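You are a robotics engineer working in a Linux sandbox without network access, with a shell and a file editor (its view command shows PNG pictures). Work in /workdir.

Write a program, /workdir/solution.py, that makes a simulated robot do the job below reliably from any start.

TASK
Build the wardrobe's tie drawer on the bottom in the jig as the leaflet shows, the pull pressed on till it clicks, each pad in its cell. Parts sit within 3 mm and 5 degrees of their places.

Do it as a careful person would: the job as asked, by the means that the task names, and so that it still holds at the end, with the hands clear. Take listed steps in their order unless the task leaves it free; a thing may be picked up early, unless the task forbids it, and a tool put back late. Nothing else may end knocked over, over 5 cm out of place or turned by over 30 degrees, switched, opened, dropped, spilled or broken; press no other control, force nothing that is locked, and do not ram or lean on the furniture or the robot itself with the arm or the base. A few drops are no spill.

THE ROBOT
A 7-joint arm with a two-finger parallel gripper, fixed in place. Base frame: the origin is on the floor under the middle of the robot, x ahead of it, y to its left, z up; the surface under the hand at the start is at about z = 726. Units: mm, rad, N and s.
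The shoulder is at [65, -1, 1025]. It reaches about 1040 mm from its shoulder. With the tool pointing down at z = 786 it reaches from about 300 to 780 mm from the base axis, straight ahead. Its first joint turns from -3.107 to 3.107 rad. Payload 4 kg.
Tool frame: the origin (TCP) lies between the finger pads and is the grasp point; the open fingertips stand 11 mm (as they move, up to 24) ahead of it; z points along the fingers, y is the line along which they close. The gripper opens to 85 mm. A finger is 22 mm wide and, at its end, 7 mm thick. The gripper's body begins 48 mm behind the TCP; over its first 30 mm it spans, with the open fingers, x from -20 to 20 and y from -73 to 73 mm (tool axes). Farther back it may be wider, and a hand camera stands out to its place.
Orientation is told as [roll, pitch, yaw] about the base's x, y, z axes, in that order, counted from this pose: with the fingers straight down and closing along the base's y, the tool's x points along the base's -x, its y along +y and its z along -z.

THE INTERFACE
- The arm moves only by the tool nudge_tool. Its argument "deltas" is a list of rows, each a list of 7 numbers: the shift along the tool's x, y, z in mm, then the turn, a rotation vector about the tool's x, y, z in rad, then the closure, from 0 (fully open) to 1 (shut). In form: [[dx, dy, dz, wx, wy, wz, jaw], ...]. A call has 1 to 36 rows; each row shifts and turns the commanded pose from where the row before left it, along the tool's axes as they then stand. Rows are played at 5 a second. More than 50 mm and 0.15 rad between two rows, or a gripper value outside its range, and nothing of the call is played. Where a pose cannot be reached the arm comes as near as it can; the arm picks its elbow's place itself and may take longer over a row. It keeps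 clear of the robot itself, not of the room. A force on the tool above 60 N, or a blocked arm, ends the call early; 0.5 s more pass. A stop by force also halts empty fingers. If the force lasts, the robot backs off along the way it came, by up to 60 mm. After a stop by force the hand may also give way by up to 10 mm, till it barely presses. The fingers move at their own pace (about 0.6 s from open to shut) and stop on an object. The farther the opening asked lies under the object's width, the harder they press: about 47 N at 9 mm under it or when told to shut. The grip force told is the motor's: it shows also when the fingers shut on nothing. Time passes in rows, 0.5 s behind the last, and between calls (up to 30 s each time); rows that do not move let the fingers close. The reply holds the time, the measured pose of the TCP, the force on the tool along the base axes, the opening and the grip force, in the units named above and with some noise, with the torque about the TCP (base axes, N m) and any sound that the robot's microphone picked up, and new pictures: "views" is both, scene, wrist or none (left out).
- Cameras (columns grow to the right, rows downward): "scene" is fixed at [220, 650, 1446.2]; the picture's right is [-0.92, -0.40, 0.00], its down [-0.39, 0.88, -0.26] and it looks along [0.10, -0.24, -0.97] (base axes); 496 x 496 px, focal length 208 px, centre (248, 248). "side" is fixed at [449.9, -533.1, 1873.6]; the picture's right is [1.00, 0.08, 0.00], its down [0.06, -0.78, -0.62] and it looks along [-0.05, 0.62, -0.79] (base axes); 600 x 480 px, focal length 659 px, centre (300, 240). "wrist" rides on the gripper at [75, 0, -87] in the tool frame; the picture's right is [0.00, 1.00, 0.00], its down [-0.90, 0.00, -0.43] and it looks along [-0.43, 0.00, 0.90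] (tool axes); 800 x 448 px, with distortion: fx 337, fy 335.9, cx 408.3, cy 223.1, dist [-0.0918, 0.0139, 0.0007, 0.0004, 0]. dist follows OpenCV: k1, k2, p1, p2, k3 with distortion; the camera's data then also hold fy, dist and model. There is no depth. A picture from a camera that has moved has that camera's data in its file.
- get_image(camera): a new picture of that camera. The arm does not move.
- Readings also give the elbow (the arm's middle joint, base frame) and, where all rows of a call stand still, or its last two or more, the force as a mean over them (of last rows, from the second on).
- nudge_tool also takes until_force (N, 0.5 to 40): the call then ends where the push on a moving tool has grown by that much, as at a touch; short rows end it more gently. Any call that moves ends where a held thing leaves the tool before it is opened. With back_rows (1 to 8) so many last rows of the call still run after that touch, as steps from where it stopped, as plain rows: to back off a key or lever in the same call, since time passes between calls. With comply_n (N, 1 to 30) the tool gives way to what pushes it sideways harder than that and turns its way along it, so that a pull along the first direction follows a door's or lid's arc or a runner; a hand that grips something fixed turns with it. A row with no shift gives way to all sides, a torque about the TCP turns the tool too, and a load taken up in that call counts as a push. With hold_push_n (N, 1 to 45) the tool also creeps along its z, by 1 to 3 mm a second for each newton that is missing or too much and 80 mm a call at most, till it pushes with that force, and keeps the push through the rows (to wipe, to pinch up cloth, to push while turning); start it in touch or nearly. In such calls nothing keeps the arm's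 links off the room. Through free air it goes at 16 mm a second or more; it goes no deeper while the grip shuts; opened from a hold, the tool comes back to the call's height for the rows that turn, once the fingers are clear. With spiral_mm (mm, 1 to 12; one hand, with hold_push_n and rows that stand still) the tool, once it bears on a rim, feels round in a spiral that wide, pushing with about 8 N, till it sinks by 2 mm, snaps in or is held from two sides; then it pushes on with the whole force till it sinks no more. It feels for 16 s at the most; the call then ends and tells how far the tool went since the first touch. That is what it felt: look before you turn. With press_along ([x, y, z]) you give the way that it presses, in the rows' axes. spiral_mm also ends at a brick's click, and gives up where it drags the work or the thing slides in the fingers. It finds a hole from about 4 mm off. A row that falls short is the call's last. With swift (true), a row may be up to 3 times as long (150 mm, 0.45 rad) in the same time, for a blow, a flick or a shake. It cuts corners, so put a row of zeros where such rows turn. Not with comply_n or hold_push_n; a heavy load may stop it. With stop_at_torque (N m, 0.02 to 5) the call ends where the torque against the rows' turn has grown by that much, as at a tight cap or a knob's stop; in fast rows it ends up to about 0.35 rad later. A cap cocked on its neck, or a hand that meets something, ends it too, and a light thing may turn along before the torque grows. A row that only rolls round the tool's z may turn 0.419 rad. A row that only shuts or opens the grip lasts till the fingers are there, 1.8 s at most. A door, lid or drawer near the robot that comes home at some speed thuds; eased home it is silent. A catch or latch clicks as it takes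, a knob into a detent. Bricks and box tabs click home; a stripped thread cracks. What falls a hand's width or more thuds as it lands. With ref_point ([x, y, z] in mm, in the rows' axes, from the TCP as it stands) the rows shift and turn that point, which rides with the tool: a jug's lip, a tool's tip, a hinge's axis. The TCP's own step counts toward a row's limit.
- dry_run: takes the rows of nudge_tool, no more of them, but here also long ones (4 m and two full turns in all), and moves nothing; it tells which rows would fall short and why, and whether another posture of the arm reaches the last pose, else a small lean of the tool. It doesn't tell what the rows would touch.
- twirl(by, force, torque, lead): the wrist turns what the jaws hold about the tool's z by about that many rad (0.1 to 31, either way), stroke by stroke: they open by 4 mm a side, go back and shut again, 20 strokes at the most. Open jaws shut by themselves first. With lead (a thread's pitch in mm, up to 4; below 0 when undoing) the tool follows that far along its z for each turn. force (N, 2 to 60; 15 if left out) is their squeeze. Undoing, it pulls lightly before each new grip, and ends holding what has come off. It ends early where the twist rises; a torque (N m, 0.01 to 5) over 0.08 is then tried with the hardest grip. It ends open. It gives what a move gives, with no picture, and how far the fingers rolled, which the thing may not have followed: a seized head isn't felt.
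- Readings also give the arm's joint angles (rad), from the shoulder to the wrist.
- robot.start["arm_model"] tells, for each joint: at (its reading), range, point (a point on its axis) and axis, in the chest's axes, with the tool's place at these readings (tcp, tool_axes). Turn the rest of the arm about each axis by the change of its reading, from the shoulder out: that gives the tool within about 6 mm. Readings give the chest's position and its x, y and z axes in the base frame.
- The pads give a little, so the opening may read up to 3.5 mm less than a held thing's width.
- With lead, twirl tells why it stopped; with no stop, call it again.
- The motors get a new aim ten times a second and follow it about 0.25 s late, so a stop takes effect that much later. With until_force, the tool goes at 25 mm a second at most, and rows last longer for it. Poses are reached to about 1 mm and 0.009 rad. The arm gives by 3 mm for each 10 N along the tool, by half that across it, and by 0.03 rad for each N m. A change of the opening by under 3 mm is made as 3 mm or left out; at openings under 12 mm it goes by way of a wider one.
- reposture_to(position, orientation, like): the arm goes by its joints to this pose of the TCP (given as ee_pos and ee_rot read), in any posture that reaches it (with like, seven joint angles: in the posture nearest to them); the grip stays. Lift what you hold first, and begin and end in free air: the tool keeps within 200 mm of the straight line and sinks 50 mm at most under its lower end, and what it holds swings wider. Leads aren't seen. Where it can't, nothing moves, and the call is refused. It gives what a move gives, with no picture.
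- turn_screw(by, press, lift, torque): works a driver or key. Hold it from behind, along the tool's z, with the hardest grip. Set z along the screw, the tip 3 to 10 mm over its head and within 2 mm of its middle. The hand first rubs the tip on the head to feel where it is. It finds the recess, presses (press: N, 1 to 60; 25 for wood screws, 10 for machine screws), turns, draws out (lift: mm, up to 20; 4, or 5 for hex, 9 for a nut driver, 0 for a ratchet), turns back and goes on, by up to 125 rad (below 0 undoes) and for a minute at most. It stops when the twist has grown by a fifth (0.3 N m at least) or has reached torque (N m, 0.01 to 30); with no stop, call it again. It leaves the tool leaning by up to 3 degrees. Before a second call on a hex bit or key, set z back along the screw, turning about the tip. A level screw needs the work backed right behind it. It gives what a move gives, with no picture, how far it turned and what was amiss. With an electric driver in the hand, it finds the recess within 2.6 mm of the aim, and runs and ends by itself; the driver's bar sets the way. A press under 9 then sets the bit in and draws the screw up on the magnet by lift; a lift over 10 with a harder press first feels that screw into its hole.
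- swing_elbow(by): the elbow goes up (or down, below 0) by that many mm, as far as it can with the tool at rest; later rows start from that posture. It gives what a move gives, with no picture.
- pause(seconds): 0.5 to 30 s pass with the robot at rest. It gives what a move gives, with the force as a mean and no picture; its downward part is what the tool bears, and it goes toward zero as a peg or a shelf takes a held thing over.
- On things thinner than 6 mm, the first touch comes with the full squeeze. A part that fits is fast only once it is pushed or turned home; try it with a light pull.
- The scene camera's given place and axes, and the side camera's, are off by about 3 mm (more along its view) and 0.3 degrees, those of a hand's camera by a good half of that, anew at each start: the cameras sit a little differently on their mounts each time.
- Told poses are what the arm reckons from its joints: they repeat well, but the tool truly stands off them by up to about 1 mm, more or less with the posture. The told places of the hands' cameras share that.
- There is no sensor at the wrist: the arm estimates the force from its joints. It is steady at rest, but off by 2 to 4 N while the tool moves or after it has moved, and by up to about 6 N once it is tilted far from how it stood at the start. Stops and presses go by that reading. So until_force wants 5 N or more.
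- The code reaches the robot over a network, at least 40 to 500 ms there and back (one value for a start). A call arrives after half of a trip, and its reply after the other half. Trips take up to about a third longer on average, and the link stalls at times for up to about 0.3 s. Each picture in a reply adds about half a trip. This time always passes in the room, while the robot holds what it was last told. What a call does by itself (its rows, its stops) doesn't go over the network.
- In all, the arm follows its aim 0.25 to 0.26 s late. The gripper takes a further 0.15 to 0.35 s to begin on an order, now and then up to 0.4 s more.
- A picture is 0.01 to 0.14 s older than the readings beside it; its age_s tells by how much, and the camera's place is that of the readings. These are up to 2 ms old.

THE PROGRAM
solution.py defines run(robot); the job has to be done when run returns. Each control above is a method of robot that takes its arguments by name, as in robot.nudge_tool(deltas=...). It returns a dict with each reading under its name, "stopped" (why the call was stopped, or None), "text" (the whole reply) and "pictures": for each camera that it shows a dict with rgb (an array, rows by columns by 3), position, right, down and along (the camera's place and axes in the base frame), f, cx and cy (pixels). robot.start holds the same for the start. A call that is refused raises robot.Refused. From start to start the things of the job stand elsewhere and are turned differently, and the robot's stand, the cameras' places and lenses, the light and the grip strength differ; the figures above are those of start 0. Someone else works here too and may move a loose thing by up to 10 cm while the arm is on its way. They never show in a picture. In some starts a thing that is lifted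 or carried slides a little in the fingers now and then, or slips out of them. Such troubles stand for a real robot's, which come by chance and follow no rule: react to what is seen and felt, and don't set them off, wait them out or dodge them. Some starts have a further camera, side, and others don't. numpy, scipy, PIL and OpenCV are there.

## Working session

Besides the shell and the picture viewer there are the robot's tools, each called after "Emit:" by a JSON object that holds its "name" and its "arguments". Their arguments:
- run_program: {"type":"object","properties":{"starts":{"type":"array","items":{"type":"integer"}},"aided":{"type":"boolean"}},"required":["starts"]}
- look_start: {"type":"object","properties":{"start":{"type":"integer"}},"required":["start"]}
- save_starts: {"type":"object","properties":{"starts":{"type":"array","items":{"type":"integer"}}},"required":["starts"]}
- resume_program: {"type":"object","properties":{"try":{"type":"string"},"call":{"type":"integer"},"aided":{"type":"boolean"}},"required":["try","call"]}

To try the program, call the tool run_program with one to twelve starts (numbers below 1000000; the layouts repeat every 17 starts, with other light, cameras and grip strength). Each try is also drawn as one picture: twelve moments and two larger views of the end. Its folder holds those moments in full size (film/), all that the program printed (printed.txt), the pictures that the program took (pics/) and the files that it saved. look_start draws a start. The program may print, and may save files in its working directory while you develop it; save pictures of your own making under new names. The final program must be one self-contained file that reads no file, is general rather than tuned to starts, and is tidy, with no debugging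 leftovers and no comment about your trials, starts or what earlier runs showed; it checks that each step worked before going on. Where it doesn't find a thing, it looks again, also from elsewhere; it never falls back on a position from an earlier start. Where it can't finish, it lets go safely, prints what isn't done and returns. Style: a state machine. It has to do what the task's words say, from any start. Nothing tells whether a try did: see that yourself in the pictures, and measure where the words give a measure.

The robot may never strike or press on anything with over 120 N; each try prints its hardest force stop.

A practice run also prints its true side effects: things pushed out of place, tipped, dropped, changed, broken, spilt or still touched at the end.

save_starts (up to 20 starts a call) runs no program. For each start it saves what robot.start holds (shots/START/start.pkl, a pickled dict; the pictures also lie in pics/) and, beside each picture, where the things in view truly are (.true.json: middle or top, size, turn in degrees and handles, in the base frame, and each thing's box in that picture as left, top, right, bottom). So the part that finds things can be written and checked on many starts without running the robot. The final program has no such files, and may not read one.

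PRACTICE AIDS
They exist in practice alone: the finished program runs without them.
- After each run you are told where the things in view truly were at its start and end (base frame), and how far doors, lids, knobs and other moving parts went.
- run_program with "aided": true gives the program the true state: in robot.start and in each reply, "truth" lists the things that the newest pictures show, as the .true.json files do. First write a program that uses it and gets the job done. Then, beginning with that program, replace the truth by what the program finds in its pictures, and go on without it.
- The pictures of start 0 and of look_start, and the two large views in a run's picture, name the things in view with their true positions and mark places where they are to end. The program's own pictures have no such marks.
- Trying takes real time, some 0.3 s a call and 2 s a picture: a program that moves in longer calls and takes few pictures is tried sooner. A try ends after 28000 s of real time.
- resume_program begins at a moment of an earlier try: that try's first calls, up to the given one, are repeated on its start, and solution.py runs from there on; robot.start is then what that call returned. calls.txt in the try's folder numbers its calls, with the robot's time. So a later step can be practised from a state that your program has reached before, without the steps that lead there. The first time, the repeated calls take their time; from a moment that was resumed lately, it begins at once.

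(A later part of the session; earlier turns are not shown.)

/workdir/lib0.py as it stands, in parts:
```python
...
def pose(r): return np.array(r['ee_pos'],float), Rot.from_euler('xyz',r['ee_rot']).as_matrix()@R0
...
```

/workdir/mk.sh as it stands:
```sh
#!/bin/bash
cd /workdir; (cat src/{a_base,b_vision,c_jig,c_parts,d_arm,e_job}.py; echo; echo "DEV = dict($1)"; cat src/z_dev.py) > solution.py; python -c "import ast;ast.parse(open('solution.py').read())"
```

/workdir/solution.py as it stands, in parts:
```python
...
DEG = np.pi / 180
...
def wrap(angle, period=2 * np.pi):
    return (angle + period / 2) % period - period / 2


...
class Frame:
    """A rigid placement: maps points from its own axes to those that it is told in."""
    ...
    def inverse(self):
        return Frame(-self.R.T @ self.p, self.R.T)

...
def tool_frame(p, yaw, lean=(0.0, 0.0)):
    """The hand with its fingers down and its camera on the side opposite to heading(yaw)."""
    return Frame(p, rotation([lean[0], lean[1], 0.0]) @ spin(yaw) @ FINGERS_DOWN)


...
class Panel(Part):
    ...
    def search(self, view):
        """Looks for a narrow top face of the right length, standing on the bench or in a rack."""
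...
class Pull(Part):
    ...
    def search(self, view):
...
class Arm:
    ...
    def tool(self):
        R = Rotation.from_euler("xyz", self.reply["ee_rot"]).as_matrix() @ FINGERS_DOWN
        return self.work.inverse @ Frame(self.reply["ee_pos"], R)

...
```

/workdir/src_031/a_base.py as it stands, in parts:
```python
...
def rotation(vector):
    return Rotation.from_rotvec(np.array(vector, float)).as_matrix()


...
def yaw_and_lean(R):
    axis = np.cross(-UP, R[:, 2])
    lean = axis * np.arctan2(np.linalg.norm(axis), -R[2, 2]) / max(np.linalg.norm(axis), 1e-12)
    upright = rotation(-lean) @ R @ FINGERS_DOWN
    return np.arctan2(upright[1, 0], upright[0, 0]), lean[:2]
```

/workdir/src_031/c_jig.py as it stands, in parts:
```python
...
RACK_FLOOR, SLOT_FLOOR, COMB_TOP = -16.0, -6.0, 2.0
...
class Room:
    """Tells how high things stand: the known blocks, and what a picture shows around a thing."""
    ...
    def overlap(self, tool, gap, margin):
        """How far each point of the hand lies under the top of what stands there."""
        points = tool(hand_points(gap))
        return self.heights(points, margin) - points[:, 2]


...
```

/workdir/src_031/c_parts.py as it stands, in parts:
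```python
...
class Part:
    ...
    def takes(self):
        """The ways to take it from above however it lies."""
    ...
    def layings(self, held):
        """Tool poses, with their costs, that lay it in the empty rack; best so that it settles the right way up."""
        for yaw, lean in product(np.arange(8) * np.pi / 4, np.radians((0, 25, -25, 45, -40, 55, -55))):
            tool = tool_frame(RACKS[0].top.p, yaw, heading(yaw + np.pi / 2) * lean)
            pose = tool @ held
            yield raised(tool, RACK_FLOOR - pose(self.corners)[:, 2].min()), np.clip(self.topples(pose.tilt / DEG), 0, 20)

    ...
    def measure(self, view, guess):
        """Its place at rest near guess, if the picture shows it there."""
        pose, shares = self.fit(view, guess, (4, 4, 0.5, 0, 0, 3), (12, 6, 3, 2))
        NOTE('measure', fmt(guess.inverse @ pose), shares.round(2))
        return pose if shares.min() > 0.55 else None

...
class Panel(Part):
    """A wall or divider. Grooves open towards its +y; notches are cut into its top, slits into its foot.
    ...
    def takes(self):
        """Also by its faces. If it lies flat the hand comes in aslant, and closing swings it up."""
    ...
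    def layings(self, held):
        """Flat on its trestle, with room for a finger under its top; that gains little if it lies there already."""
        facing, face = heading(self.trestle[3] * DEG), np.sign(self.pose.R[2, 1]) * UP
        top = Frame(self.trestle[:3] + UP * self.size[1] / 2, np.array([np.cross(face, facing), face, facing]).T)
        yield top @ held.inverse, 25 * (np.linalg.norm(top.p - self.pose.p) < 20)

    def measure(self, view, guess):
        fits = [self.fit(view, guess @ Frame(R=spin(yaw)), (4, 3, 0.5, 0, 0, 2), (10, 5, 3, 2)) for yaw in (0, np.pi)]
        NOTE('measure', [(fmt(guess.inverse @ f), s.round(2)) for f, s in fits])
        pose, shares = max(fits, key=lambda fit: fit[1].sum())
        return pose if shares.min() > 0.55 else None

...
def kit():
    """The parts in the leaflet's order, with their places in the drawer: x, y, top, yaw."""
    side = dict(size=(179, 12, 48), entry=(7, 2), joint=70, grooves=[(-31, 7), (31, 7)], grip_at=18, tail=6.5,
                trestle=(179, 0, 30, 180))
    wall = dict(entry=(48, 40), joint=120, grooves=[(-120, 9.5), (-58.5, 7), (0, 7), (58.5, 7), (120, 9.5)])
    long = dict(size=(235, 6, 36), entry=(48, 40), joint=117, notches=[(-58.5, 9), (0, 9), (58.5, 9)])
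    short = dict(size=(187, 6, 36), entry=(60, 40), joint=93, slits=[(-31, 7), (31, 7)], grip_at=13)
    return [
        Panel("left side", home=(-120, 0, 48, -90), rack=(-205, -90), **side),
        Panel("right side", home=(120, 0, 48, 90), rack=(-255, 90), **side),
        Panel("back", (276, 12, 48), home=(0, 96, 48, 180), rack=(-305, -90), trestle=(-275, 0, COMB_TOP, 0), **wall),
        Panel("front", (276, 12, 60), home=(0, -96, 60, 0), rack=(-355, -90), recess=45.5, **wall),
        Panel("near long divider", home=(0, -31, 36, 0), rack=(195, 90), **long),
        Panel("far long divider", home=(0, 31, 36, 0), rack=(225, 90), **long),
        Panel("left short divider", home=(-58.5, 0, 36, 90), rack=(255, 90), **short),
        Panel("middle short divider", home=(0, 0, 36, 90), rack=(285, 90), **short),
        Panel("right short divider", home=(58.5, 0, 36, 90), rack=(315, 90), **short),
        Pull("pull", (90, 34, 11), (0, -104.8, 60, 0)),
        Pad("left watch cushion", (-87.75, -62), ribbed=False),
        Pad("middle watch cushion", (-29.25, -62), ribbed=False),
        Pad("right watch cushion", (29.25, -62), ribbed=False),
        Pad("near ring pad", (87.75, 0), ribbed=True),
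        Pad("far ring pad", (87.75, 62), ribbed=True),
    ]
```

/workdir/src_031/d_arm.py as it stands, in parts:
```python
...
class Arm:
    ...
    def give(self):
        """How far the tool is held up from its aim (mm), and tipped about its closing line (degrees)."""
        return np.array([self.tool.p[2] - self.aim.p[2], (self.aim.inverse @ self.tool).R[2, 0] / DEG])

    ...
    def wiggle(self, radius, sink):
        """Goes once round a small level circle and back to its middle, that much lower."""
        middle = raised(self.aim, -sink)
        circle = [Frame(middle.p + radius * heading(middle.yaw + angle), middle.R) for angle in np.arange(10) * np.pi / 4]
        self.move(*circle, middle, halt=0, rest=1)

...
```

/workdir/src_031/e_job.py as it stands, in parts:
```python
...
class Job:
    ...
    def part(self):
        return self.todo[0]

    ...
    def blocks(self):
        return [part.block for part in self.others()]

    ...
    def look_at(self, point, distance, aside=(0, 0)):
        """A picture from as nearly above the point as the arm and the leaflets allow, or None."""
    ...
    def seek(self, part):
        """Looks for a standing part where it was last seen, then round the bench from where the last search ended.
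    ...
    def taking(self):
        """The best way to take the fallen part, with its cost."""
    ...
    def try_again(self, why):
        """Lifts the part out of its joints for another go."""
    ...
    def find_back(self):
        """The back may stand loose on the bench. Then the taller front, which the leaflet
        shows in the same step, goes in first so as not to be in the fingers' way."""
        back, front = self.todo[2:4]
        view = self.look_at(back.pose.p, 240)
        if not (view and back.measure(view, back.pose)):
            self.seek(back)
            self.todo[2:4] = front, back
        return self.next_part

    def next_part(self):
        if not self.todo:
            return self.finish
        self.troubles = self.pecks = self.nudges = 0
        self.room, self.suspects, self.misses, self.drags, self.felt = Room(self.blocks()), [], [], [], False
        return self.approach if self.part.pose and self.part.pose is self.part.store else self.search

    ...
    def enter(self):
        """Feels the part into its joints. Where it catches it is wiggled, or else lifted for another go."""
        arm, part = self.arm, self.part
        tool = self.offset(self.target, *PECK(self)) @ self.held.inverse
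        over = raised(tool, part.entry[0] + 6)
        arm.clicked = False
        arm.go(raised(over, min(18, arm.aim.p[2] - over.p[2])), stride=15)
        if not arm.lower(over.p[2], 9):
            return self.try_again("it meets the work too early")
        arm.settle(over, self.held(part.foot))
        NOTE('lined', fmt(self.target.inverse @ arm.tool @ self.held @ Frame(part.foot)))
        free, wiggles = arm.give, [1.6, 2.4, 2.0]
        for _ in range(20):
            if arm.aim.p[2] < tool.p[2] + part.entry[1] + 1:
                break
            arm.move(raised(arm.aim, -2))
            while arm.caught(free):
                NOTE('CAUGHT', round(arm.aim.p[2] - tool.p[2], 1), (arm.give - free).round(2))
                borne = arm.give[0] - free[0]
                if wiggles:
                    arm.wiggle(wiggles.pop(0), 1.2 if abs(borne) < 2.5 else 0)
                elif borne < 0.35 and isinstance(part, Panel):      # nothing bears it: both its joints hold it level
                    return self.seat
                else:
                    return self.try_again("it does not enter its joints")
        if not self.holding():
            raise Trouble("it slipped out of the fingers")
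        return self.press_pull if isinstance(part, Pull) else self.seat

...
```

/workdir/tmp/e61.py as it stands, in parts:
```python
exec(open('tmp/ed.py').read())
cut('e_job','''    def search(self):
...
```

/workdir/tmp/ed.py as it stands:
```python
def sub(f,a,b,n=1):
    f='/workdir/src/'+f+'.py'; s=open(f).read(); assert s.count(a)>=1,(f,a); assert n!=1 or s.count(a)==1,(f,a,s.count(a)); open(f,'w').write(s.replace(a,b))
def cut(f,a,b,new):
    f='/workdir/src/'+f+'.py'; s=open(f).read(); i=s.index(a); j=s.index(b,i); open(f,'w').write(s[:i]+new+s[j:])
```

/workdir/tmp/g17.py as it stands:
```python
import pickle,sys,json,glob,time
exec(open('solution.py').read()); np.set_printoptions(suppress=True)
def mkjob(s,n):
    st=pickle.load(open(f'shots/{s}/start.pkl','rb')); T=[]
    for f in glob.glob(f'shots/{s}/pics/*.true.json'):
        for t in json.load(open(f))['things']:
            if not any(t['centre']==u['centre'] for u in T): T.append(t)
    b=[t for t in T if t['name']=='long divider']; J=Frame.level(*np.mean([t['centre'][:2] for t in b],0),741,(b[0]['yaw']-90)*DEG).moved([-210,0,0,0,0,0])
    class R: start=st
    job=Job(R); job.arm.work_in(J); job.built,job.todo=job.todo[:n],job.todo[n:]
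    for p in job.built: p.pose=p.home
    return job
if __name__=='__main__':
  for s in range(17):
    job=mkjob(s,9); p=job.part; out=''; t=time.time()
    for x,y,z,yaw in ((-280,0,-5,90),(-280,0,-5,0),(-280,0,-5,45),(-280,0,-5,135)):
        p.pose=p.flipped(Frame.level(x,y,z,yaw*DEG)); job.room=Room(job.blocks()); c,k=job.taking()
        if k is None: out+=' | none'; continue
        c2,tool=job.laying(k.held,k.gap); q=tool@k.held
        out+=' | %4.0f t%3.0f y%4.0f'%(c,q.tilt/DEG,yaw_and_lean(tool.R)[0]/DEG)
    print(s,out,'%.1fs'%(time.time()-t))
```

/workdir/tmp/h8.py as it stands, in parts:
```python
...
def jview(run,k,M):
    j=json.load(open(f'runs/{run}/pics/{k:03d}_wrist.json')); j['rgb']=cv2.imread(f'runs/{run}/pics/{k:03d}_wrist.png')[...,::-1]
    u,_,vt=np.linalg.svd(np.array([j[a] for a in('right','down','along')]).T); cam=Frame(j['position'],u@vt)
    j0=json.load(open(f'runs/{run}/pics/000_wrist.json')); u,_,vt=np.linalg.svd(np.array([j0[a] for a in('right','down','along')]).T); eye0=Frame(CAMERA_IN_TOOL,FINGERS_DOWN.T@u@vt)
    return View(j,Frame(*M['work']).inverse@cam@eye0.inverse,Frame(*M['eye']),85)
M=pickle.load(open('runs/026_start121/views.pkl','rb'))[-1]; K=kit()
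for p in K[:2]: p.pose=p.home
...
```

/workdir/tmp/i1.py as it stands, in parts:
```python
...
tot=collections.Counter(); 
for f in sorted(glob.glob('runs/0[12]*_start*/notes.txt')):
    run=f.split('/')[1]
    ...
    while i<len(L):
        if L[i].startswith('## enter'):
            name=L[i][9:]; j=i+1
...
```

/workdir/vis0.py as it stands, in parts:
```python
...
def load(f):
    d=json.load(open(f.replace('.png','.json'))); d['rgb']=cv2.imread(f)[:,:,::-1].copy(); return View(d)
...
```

View /workdir/tmp/m.png

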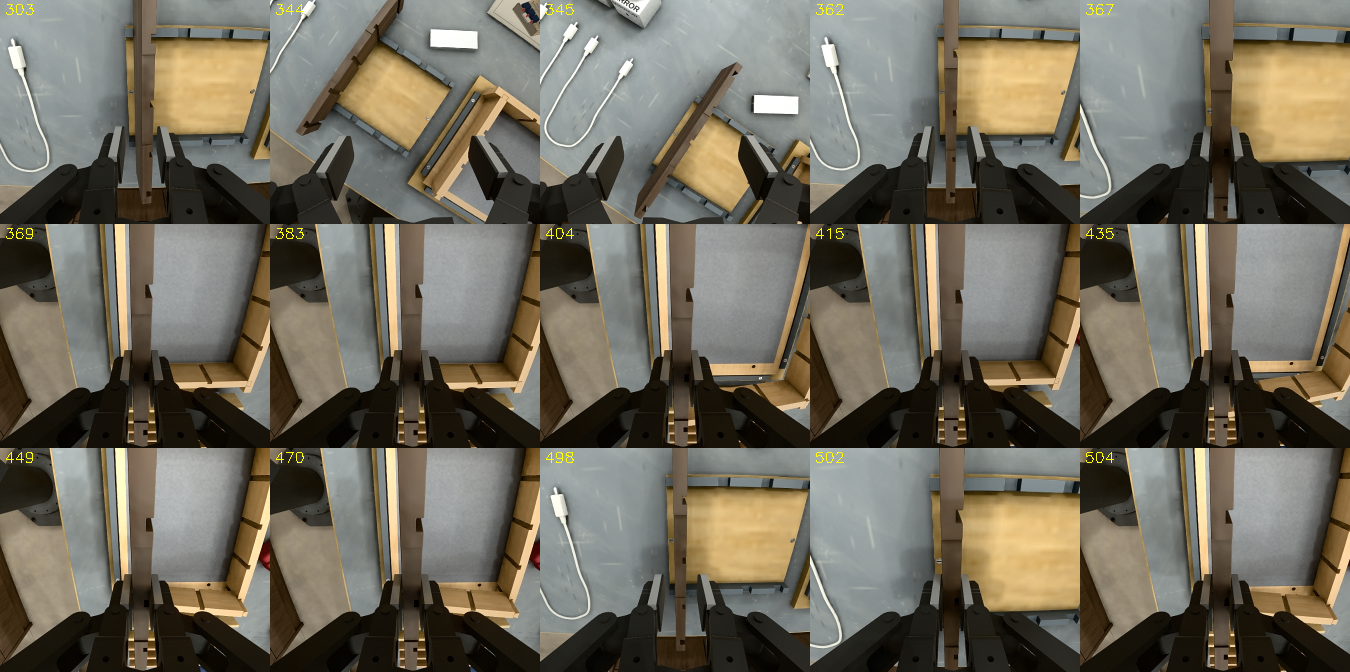

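```bash
cd /workdir; ./mk.sh ""; cat > tmp/i2.py <<'EOF'
import glob,pickle,re
exec(open('solution.py').read()); np.set_printoptions(suppress=True,precision=2)
first=True
for d in sorted(glob.glob('runs/0[23]*_start*')):
    try: V=pickle.load(open(d+'/views.pkl','rb')); L=open(d+'/notes.txt').read().split('\n')
    except Exception: continue
    if not V or not V[-1].get('truth'): continue
    for i,l in enumerate(L):
        if l.startswith('## check_grip front') or l.startswith('## check_grip back'):
            name=l.split()[-1]; j=i+1
            while j<len(L) and not L[j].startswith('## '): j+=1
            if j>=len(L) or not L[j].startswith('## enter'): continue
            k=j+1
            while k<len(L) and not L[k].startswith('## '): k+=1
            v=V[int([x for x in L[i:j] if x.startswith('  view')][0].split()[1])]
            T=v['truth']; T=T['things'] if isinstance(T,dict) else T
            if first: print(T[0]); first=False
            W=Frame(*v['work']); tool=Frame(*v['tool'])
            me=[t for t in T if name in t['name']]; sides=[t for t in T if 'side' in t['name']]; bot=[t for t in T if 'bottom' in t['name']]
            if not me: continue
            m=W.inverse(me[0]['centre']); yaw=wrap(me[0]['yaw']*DEG-W.yaw-tool.yaw,np.pi/2)
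            inhand=tool.inverse(m)
            lined=[x for x in L[j:k] if x.startswith('lined')]
            # tool at the last move before 'lined'
            idx=L.index(lined[0],j) if lined else None
            if idx is None: continue
            mm=re.search(r'\[\s*(\S+)\s+(\S+)\s+(\S+?)\s*\] yaw (\S+) \[\s*(\S+)\s+(\S+?)\s*\]',L[idx-1]); a=list(map(float,mm.groups()))
            t2=tool_frame(a[:3],a[3]*DEG,np.radians(a[4:6])); p=t2(inhand)
            b=W.inverse(bot[0]['centre'])[:2] if bot else None
            c=[x[7:] for x in L[j:k] if x.startswith('CAUGHT')]
            print(d[5:],name,'mid',(p[:2]-[0,96 if name=='back' else -96]),'bottom',b,'sides',[W.inverse(s['centre'])[:2].round(1).tolist() for s in sides],len(c),'AGAIN' if 'check' in L[k] else '')
EOF
python tmp/i2.py | cut -c1-170 | tail -64
```

```text
023_start98 front mid [0.34 0.1 ] bottom [-0.05 -0.12] sides [[-119.1, 0.0], [119.9, -0.3]] 0 
023_start98 back mid [-0.5  -0.25] bottom [-0.05 -0.12] sides [[-120.1, 0.0], [119.9, -0.3]] 1 
023_start99 front mid [ 0.88 -0.56] bottom [ 0.42 -0.89] sides [[-119.8, -0.9], [119.9, -0.2]] 1 
023_start99 back mid [-0.25  0.42] bottom [ 1.13 -0.19] sides [[-119.1, -0.2], [120.6, -0.9]] 2 
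024_start102 front mid [ 0.22 -1.04] bottom [ 0.49 -0.27] sides [[-120.4, 0.2], [120.0, -0.7]] 0 
024_start102 back mid [0.91 0.33] bottom [ 0.49 -0.27] sides [[-119.7, -0.5], [120.7, 0.0]] 0 
024_start103 front mid [-0.09 -0.92] bottom [0.34 0.14] sides [[-119.7, 0.3], [120.3, 0.0]] 1 
024_start103 back mid [0.49 0.94] bottom [0.34 0.14] sides [[-119.7, -0.7], [120.3, 0.0]] 0 
024_start104 front mid [-0.83 -0.16] bottom [0.11 0.34] sides [[-120.1, 0.6], [119.6, 0.8]] 1 
024_start104 back mid [ 0.12 -0.17] bottom [0.11 0.34] sides [[-120.1, 0.6], [120.3, 0.1]] 0 
024_start105 front mid [-0.68 -0.42] bottom [-0.02  0.11] sides [[-120.0, -0.1], [120.0, 0.3]] 0 
024_start105 back mid [-0.19  0.26] bottom [-0.02  0.11] sides [[-120.0, -0.1], [120.0, 0.3]] 0 
024_start106 front mid [-0.42 -0.13] bottom [0.17 0.64] sides [[-120.0, 0.9], [120.4, 0.4]] 0 
024_start106 back mid [ 0.97 -0.26] bottom [0.17 0.64] sides [[-120.0, 0.9], [120.4, 0.4]] 1 
024_start107 front mid [-0.47 -0.17] bottom [0.05 0.22] sides [[-119.9, 0.2], [120.1, 0.3]] 1 
024_start107 back mid [ 0.09 -0.05] bottom [0.05 0.22] sides [[-119.9, 0.2], [120.1, -0.7]] 1 
024_start108 front mid [ 1.05 -0.39] bottom [ 0.06 -0.05] sides [[-120.9, 0.5], [119.6, -0.6]] 0 
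024_start108 back mid [-0.24  0.17] bottom [ 0.06 -0.05] sides [[-120.1, -0.2], [120.3, 0.1]] 0 
024_start109 front mid [-0.44 -0.34] bottom [-1.21 -0.36] sides [[-120.7, 0.2], [119.0, -0.2]] 0 
024_start109 back mid [-0.53  0.09] bottom [-1.21 -0.36] sides [[-120.7, 0.2], [119.0, -0.2]] 0 
024_start110 front mid [-0.13 -0.81] bottom [ 0.06 -0.19] sides [[-119.9, -0.1], [120.1, 0.8]] 1 
024_start110 back mid [ 0.23 -0.81] bottom [ 0.06 -0.19] sides [[-119.9, -0.1], [120.1, -0.2]] 0 
024_start111 front mid [ 0.24 -0.25] bottom [ 0.1  -0.17] sides [[-119.9, 0.0], [120.1, -1.4]] 0 
024_start111 back mid [-0.35  0.  ] bottom [ 0.1  -0.17] sides [[-119.9, 0.0], [120.1, -0.4]] 0 
024_start112 front mid [ 0.2  -0.15] bottom [-1.   -0.08] sides [[-121.0, -0.0], [119.0, -0.1]] 0 
024_start112 back mid [-1.2  -0.57] bottom [-1.   -0.08] sides [[-121.0, -0.0], [119.0, -0.1]] 0 
024_start113 front mid [-0.03 -0.31] bottom [ 0.66 -0.26] sides [[-119.6, 0.4], [120.2, -0.2]] 0 
024_start113 back mid [0.12 0.53] bottom [ 0.66 -0.26] sides [[-119.6, 0.4], [120.2, -0.2]] 0 
026_start121 front mid [ 0.46 -1.08] bottom [-0.12  0.17] sides [[-119.6, -0.7], [119.4, -0.4]] 0 
026_start121 back mid [-0.39  0.56] bottom [-0.12  0.17] sides [[-120.3, 0.0], [120.1, 0.3]] 1 
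026_start123 front mid [ 0.49 -1.21] bottom [ 0.07 -0.71] sides [[-120.1, -0.8], [119.6, 0.1]] 1 
026_start123 back mid [0.53 0.75] bottom [ 0.07 -0.71] sides [[-120.1, -0.8], [120.3, -0.6]] 1 
029_start126 back mid [ 0.03 -0.35] bottom [ 0.04 -0.12] sides [[-119.5, -0.7], [120.2, -0.3]] 0 
029_start126 front mid [ 0.22 -0.44] bottom [ 0.04 -0.12] sides [[-120.2, 0.1], [120.2, -0.3]] 0 
029_start127 back mid [ 0.39 -0.09] bottom [ 0.36 -0.42] sides [[-119.6, -0.4], [120.4, -0.4]] 0 
029_start127 front mid [-0.   -0.42] bottom [ 0.36 -0.42] sides [[-119.6, -0.4], [120.4, -0.4]] 0 
029_start128 back mid [-0.3   0.45] bottom [0.01 0.08] sides [[-120.0, 0.2], [120.0, -0.1]] 0 
029_start128 front mid [-0.58  0.45] bottom [0.01 0.08] sides [[-120.0, 0.2], [120.0, -0.1]] 4 AGAIN
029_start128 front mid [-0.43 -0.42] bottom [0.01 0.08] sides [[-98.0, 22.2], [143.0, 22.9]] 4 AGAIN
029_start128 front mid [-0.4  -0.63] bottom [0.01 0.08] sides [[-118.0, -4.8], [120.0, -0.1]] 4 AGAIN
029_start129 back mid [-0.2 -0.3] bottom [0.04 0.26] sides [[-120.0, -0.1], [120.0, -0.3]] 1 
029_start129 front mid [-0.98 -0.67] bottom [0.04 0.26] sides [[-120.0, -0.1], [120.0, -0.3]] 0 
029_start130 back mid [-0.95 -0.18] bottom [-0.41 -0.16] sides [[-119.9, -1.0], [119.8, -0.0]] 0 
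029_start130 front mid [-0.   -1.07] bottom [-0.41 -0.16] sides [[-120.6, -0.3], [119.1, 0.7]] 0 
029_start131 back mid [-0.26  0.96] bottom [0.04 1.03] sides [[-120.0, 1.1], [121.0, 0.9]] 0 
029_start131 front mid [0.03 0.75] bottom [0.04 1.03] sides [[-120.0, 1.1], [120.0, 0.9]] 0 
029_start135 back mid [-0.55 -0.54] bottom [-0.49 -0.11] sides [[-120.7, -0.1], [119.7, -0.1]] 1 
029_start135 front mid [ 0.64 -1.59] bottom [-0.49 -0.11] sides [[-120.7, -0.1], [119.7, -0.1]] 0 
029_start136 back mid [0.09 0.08] bottom [ 0.4  -0.48] sides [[-119.8, -0.8], [120.6, -0.2]] 0 
029_start136 front mid [-0.13 -0.23] bottom [ 0.4  -0.48] sides [[-119.8, -0.8], [120.6, -0.2]] 0 
030_start139 front mid [ 0.26 -0.33] bottom [ 0.24 -0.06] sides [[-119.8, -0.3], [120.2, 0.2]] 0 
030_start139 back mid [-0.4  -0.29] bottom [ 0.24 -0.06] sides [[-119.8, -0.3], [120.2, 0.2]] 0 
030_start145 front mid [ 0.32 -0.2 ] bottom [ 0.17 -0.19] sides [[-119.8, 0.5], [120.2, 0.2]] 0 
030_start145 back mid [-0.4  -0.16] bottom [ 0.17 -0.19] sides [[-119.8, 0.5], [120.2, -0.8]] 2 
030_start147 back mid [0.42 0.19] bottom [ 0.22 -0.  ] sides [[-119.3, 0.5], [120.4, 0.2]] 1 
030_start147 front mid [ 0.07 -0.1 ] bottom [ 0.22 -0.  ] sides [[-120.0, -0.2], [120.4, 0.2]] 1 
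030_start148 front mid [ 0.25 -0.57] bottom [ 0.19 -0.24] sides [[-119.8, -0.6], [120.2, -0.9]] 1 
030_start148 back mid [-0.3   0.66] bottom [ 0.19 -0.24] sides [[-119.8, 0.4], [120.2, -0.9]] 1 
030_start152 front mid [-0.13 -0.15] bottom [-0.66 -0.39] sides [[-120.2, 0.0], [120.3, -0.8]] 4 AGAIN
030_start152 front mid [-0.08 -0.18] bottom [-0.66 -0.39] sides [[-120.2, 0.0], [120.3, -0.8]] 2 
030_start152 back mid [-0.01 -0.12] bottom [0.04 0.32] sides [[-120.2, 0.0], [119.5, -0.1]] 1 
030_start153 front mid [ 0.45 -0.52] bottom [ 0.55 -0.12] sides [[-119.7, 0.2], [120.0, -1.2]] 4 AGAIN
030_start153 front mid [ 0.35 -0.1 ] bottom [ 0.55 -0.12] sides [[-119.7, 0.2], [120.8, -0.5]] 1 
030_start153 back mid [ 0.26 -0.5 ] bottom [ 0.55 -0.12] sides [[-119.7, 1.6], [120.0, -1.2]] 1 
```

```bash
cd /workdir; cat > tmp/e62.py <<'EOF'
exec(open('tmp/ed.py').read())
sub('c_parts','''        Panel("back", (276, 12, 48), home=(0, 96, 48, 180), rack=(-305, -90), trestle=(-275, 0, COMB_TOP, 0), **wall),
        Panel("front", (276, 12, 60), home=(0, -96, 60, 0), rack=(-355, -90), recess=45.5, **wall),
''','''        Panel("front", (276, 12, 60), home=(0, -96, 60, 0), rack=(-355, -90), recess=45.5,
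              trestle=(-215, 0, COMB_TOP, 0), **wall),
        Panel("back", (276, 12, 48), home=(0, 96, 48, 180), rack=(-305, -90), **wall),
''')
cut('e_job','''        """The back may stand loose''','''    def next_part''','''        """The back may stand loose on the bench, which leaves more room in its rack."""
        front, back = self.todo[2:4]
        view = self.look_at(back.pose.p, 240)
        if not (view and back.measure(view, back.pose)):
            self.seek(back)
            front.trestle = back.trestle
        return self.next_part

''')
cut('e_job','''                borne = arm.give[0] - free[0]
''','''                else:
                    return self.try_again("it does not enter''','''                if wiggles:
                    arm.wiggle(wiggles.pop(0), 1.2 if abs(arm.give[0] - free[0]) < 2.5 else 0)
                elif part.outward and arm.tool.p[2] < tool.p[2] + part.entry[0] - 4.5:
                    return self.seat        # it is deep in its dovetails, and would lift the sides if it were drawn out
''')
EOF
python tmp/e62.py; ./mk.sh ""; cat > tmp/h9.py <<'EOF'
exec(open('tmp/g17.py').read().split("if __name__")[0])
for s in (2,7,13):
  job=mkjob(s,2); p=job.part; job.room=Room(job.blocks())
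  for x in (-212,-215,-220,-225,-230,-234,-237):
    p.trestle=(x,0,2,0); p.pose=Frame(R=rotation([np.pi/2,0,0])); p.pose=next(p.layings(Frame()))[0]
    c,k=job.taking(); 
    w=[t for t in p.takes() if not t.upright and t.depth==13 and abs(t.tool.R[2,2])>.99][0]
    print(s,x,'%.1f'%c,k.upright,k.depth,round(np.linalg.norm(yaw_and_lean(k.tool.R)[1])/DEG),k.held.p.round(),'width overlap',[job.room.overlap(w.tool,g,0).max().round(1) for g in (60,68,76)])
EOF
python tmp/h9.py
```

```text
Traceback (most recent call last):
  File "/workdir/tmp/h9.py", line 7, in <module>
    w=[t for t in p.takes() if not t.upright and t.depth==13 and abs(t.tool.R[2,2])>.99][0]
      ~~~~~~~~~~~~~~~~~~~~~~~~~~~~~~~~~~~~~~~~~~~~~~~~~~~~~~~~~~~~~~~~~~~~~~~~~~~~~~~~~~^^^
IndexError: list index out of range
```

```bash
cd /workdir; sed -i 's/abs(t.tool.R\[2,2\])>.99/abs(t.tool.R[2,2])>.9/; s/t.depth==13/8<t.depth<12/' tmp/h9.py; python tmp/h9.py
```

```text
2 -212 15.8 False 11.0 0 [ 0. 30. 14.] width overlap [np.float64(-12.0), np.float64(-14.6), np.float64(-10.1)]
2 -215 15.8 False 11.0 0 [ 0. 30. 14.] width overlap [np.float64(-12.0), np.float64(-7.6), np.float64(-10.1)]
2 -220 48.2 True 10 40 [ 0.  0. 14.] width overlap [np.float64(-5.0), np.float64(-7.6), np.float64(13.9)]
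2 -225 11.1 True 13 40 [ 0.  0. 12.] width overlap [np.float64(2.0), np.float64(23.1), np.float64(33.9)]
2 -230 9.1 True 10 40 [ 0.  0. 14.] width overlap [np.float64(32.3), np.float64(36.4), np.float64(33.9)]
2 -234 -13.0 True 13 40 [ 0.  0. 12.] width overlap [np.float64(39.0), np.float64(36.4), np.float64(33.9)]
2 -237 -13.0 True 13 40 [ 0.  0. 12.] width overlap [np.float64(39.0), np.float64(36.4), np.float64(33.9)]
7 -212 15.8 False 11.0 0 [ 0. 30. 14.] width overlap [np.float64(-12.0), np.float64(-14.6), np.float64(-10.1)]
7 -215 15.8 False 11.0 0 [ 0. 30. 14.] width overlap [np.float64(-12.0), np.float64(-7.6), np.float64(-10.1)]
7 -220 48.2 True 10 40 [ 0.  0. 14.] width overlap [np.float64(-5.0), np.float64(-7.6), np.float64(13.9)]
7 -225 11.1 True 13 40 [ 0.  0. 12.] width overlap [np.float64(2.0), np.float64(23.1), np.float64(33.9)]
7 -230 9.1 True 10 40 [ 0.  0. 14.] width overlap [np.float64(32.3), np.float64(36.4), np.float64(33.9)]
7 -234 -13.0 True 13 40 [ 0.  0. 12.] width overlap [np.float64(39.0), np.float64(36.4), np.float64(33.9)]
7 -237 -13.0 True 13 40 [ 0.  0. 12.] width overlap [np.float64(39.0), np.float64(36.4), np.float64(33.9)]
13 -212 15.8 False 11.0 0 [ 0. 30. 14.] width overlap [np.float64(-12.0), np.float64(-14.6), np.float64(-10.1)]
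13 -215 15.8 False 11.0 0 [ 0. 30. 14.] width overlap [np.float64(-12.0), np.float64(-7.6), np.float64(-10.1)]
13 -220 48.2 True 10 40 [ 0.  0. 14.] width overlap [np.float64(-5.0), np.float64(-7.6), np.float64(13.9)]
13 -225 11.1 True 13 40 [ 0.  0. 12.] width overlap [np.float64(2.0), np.float64(23.1), np.float64(33.9)]
13 -230 9.1 True 10 40 [ 0.  0. 14.] width overlap [np.float64(32.3), np.float64(36.4), np.float64(33.9)]
13 -234 -13.0 True 13 40 [ 0.  0. 12.] width overlap [np.float64(39.0), np.float64(36.4), np.float64(33.9)]
13 -237 -13.0 True 13 40 [ 0.  0. 12.] width overlap [np.float64(39.0), np.float64(36.4), np.float64(33.9)]
```

```bash
cd /workdir; python - <<'EOF'
exec(open('tmp/ed.py').read())
sub('c_parts','25 * (np.linalg.norm(top.p','40 * (np.linalg.norm(top.p')
EOF
./mk.sh "drop={'one':[2]},until=4"; sed -n '1,400p' runs/031_start171/calls.txt | awk '{print $2}' | sed -n '290,400p' | tr '\n' ' '; ls runs/031_start171/pics/*wrist.png | sed 's/.*pics.//; s/_wrist.png//' | tr '\n' ' '
```

```text
399.4 400.1 400.9 401.6 402.4 405.3 408.3 411.2 413.0 413.9 414.8 415.6 416.9 418.2 419.5 420.9 422.2 423.0 423.8 424.5 425.2 426.0 426.8 429.7 432.7 435.6 437.4 438.4 439.2 440.0 441.2 442.6 443.9 445.3 446.6 448.0 449.4 450.7 452.0 453.4 454.7 455.5 456.2 457.0 460.0 460.7 461.5 462.2 465.2 468.1 469.9 470.9 471.8 472.6 473.8 475.2 476.5 477.9 479.2 480.0 480.7 481.5 482.2 483.0 483.7 486.7 489.7 492.6 494.4 495.3 496.2 497.0 498.2 499.6 501.0 502.3 503.7 505.0 506.4 507.1 507.9 508.6 509.4 510.1 510.9 513.9 516.8 519.8 521.5 522.5 523.4 524.1 525.4 526.8 528.1 529.5 530.8 532.2 533.5 534.9 535.6 536.4 537.1 537.9 538.6 539.4 540.4 542.0 542.9 544.5 545.4 000 004 005 006 008 009 010 012 013 014 016 021 023 047 049 054 056 079 080 085 088 120 121 126 128 149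 150 155 157 177 178 183 185 207 208 213 215 241 242 246 248 276 277 282 284 312 313 314 316 320 322 340 359 385 404 425 462 466 468 486 511 512 513 514 515 516 518 529 534 536 537 538 552 553 555 556 570 571 572 573 587 588 589 590 603 604 
```

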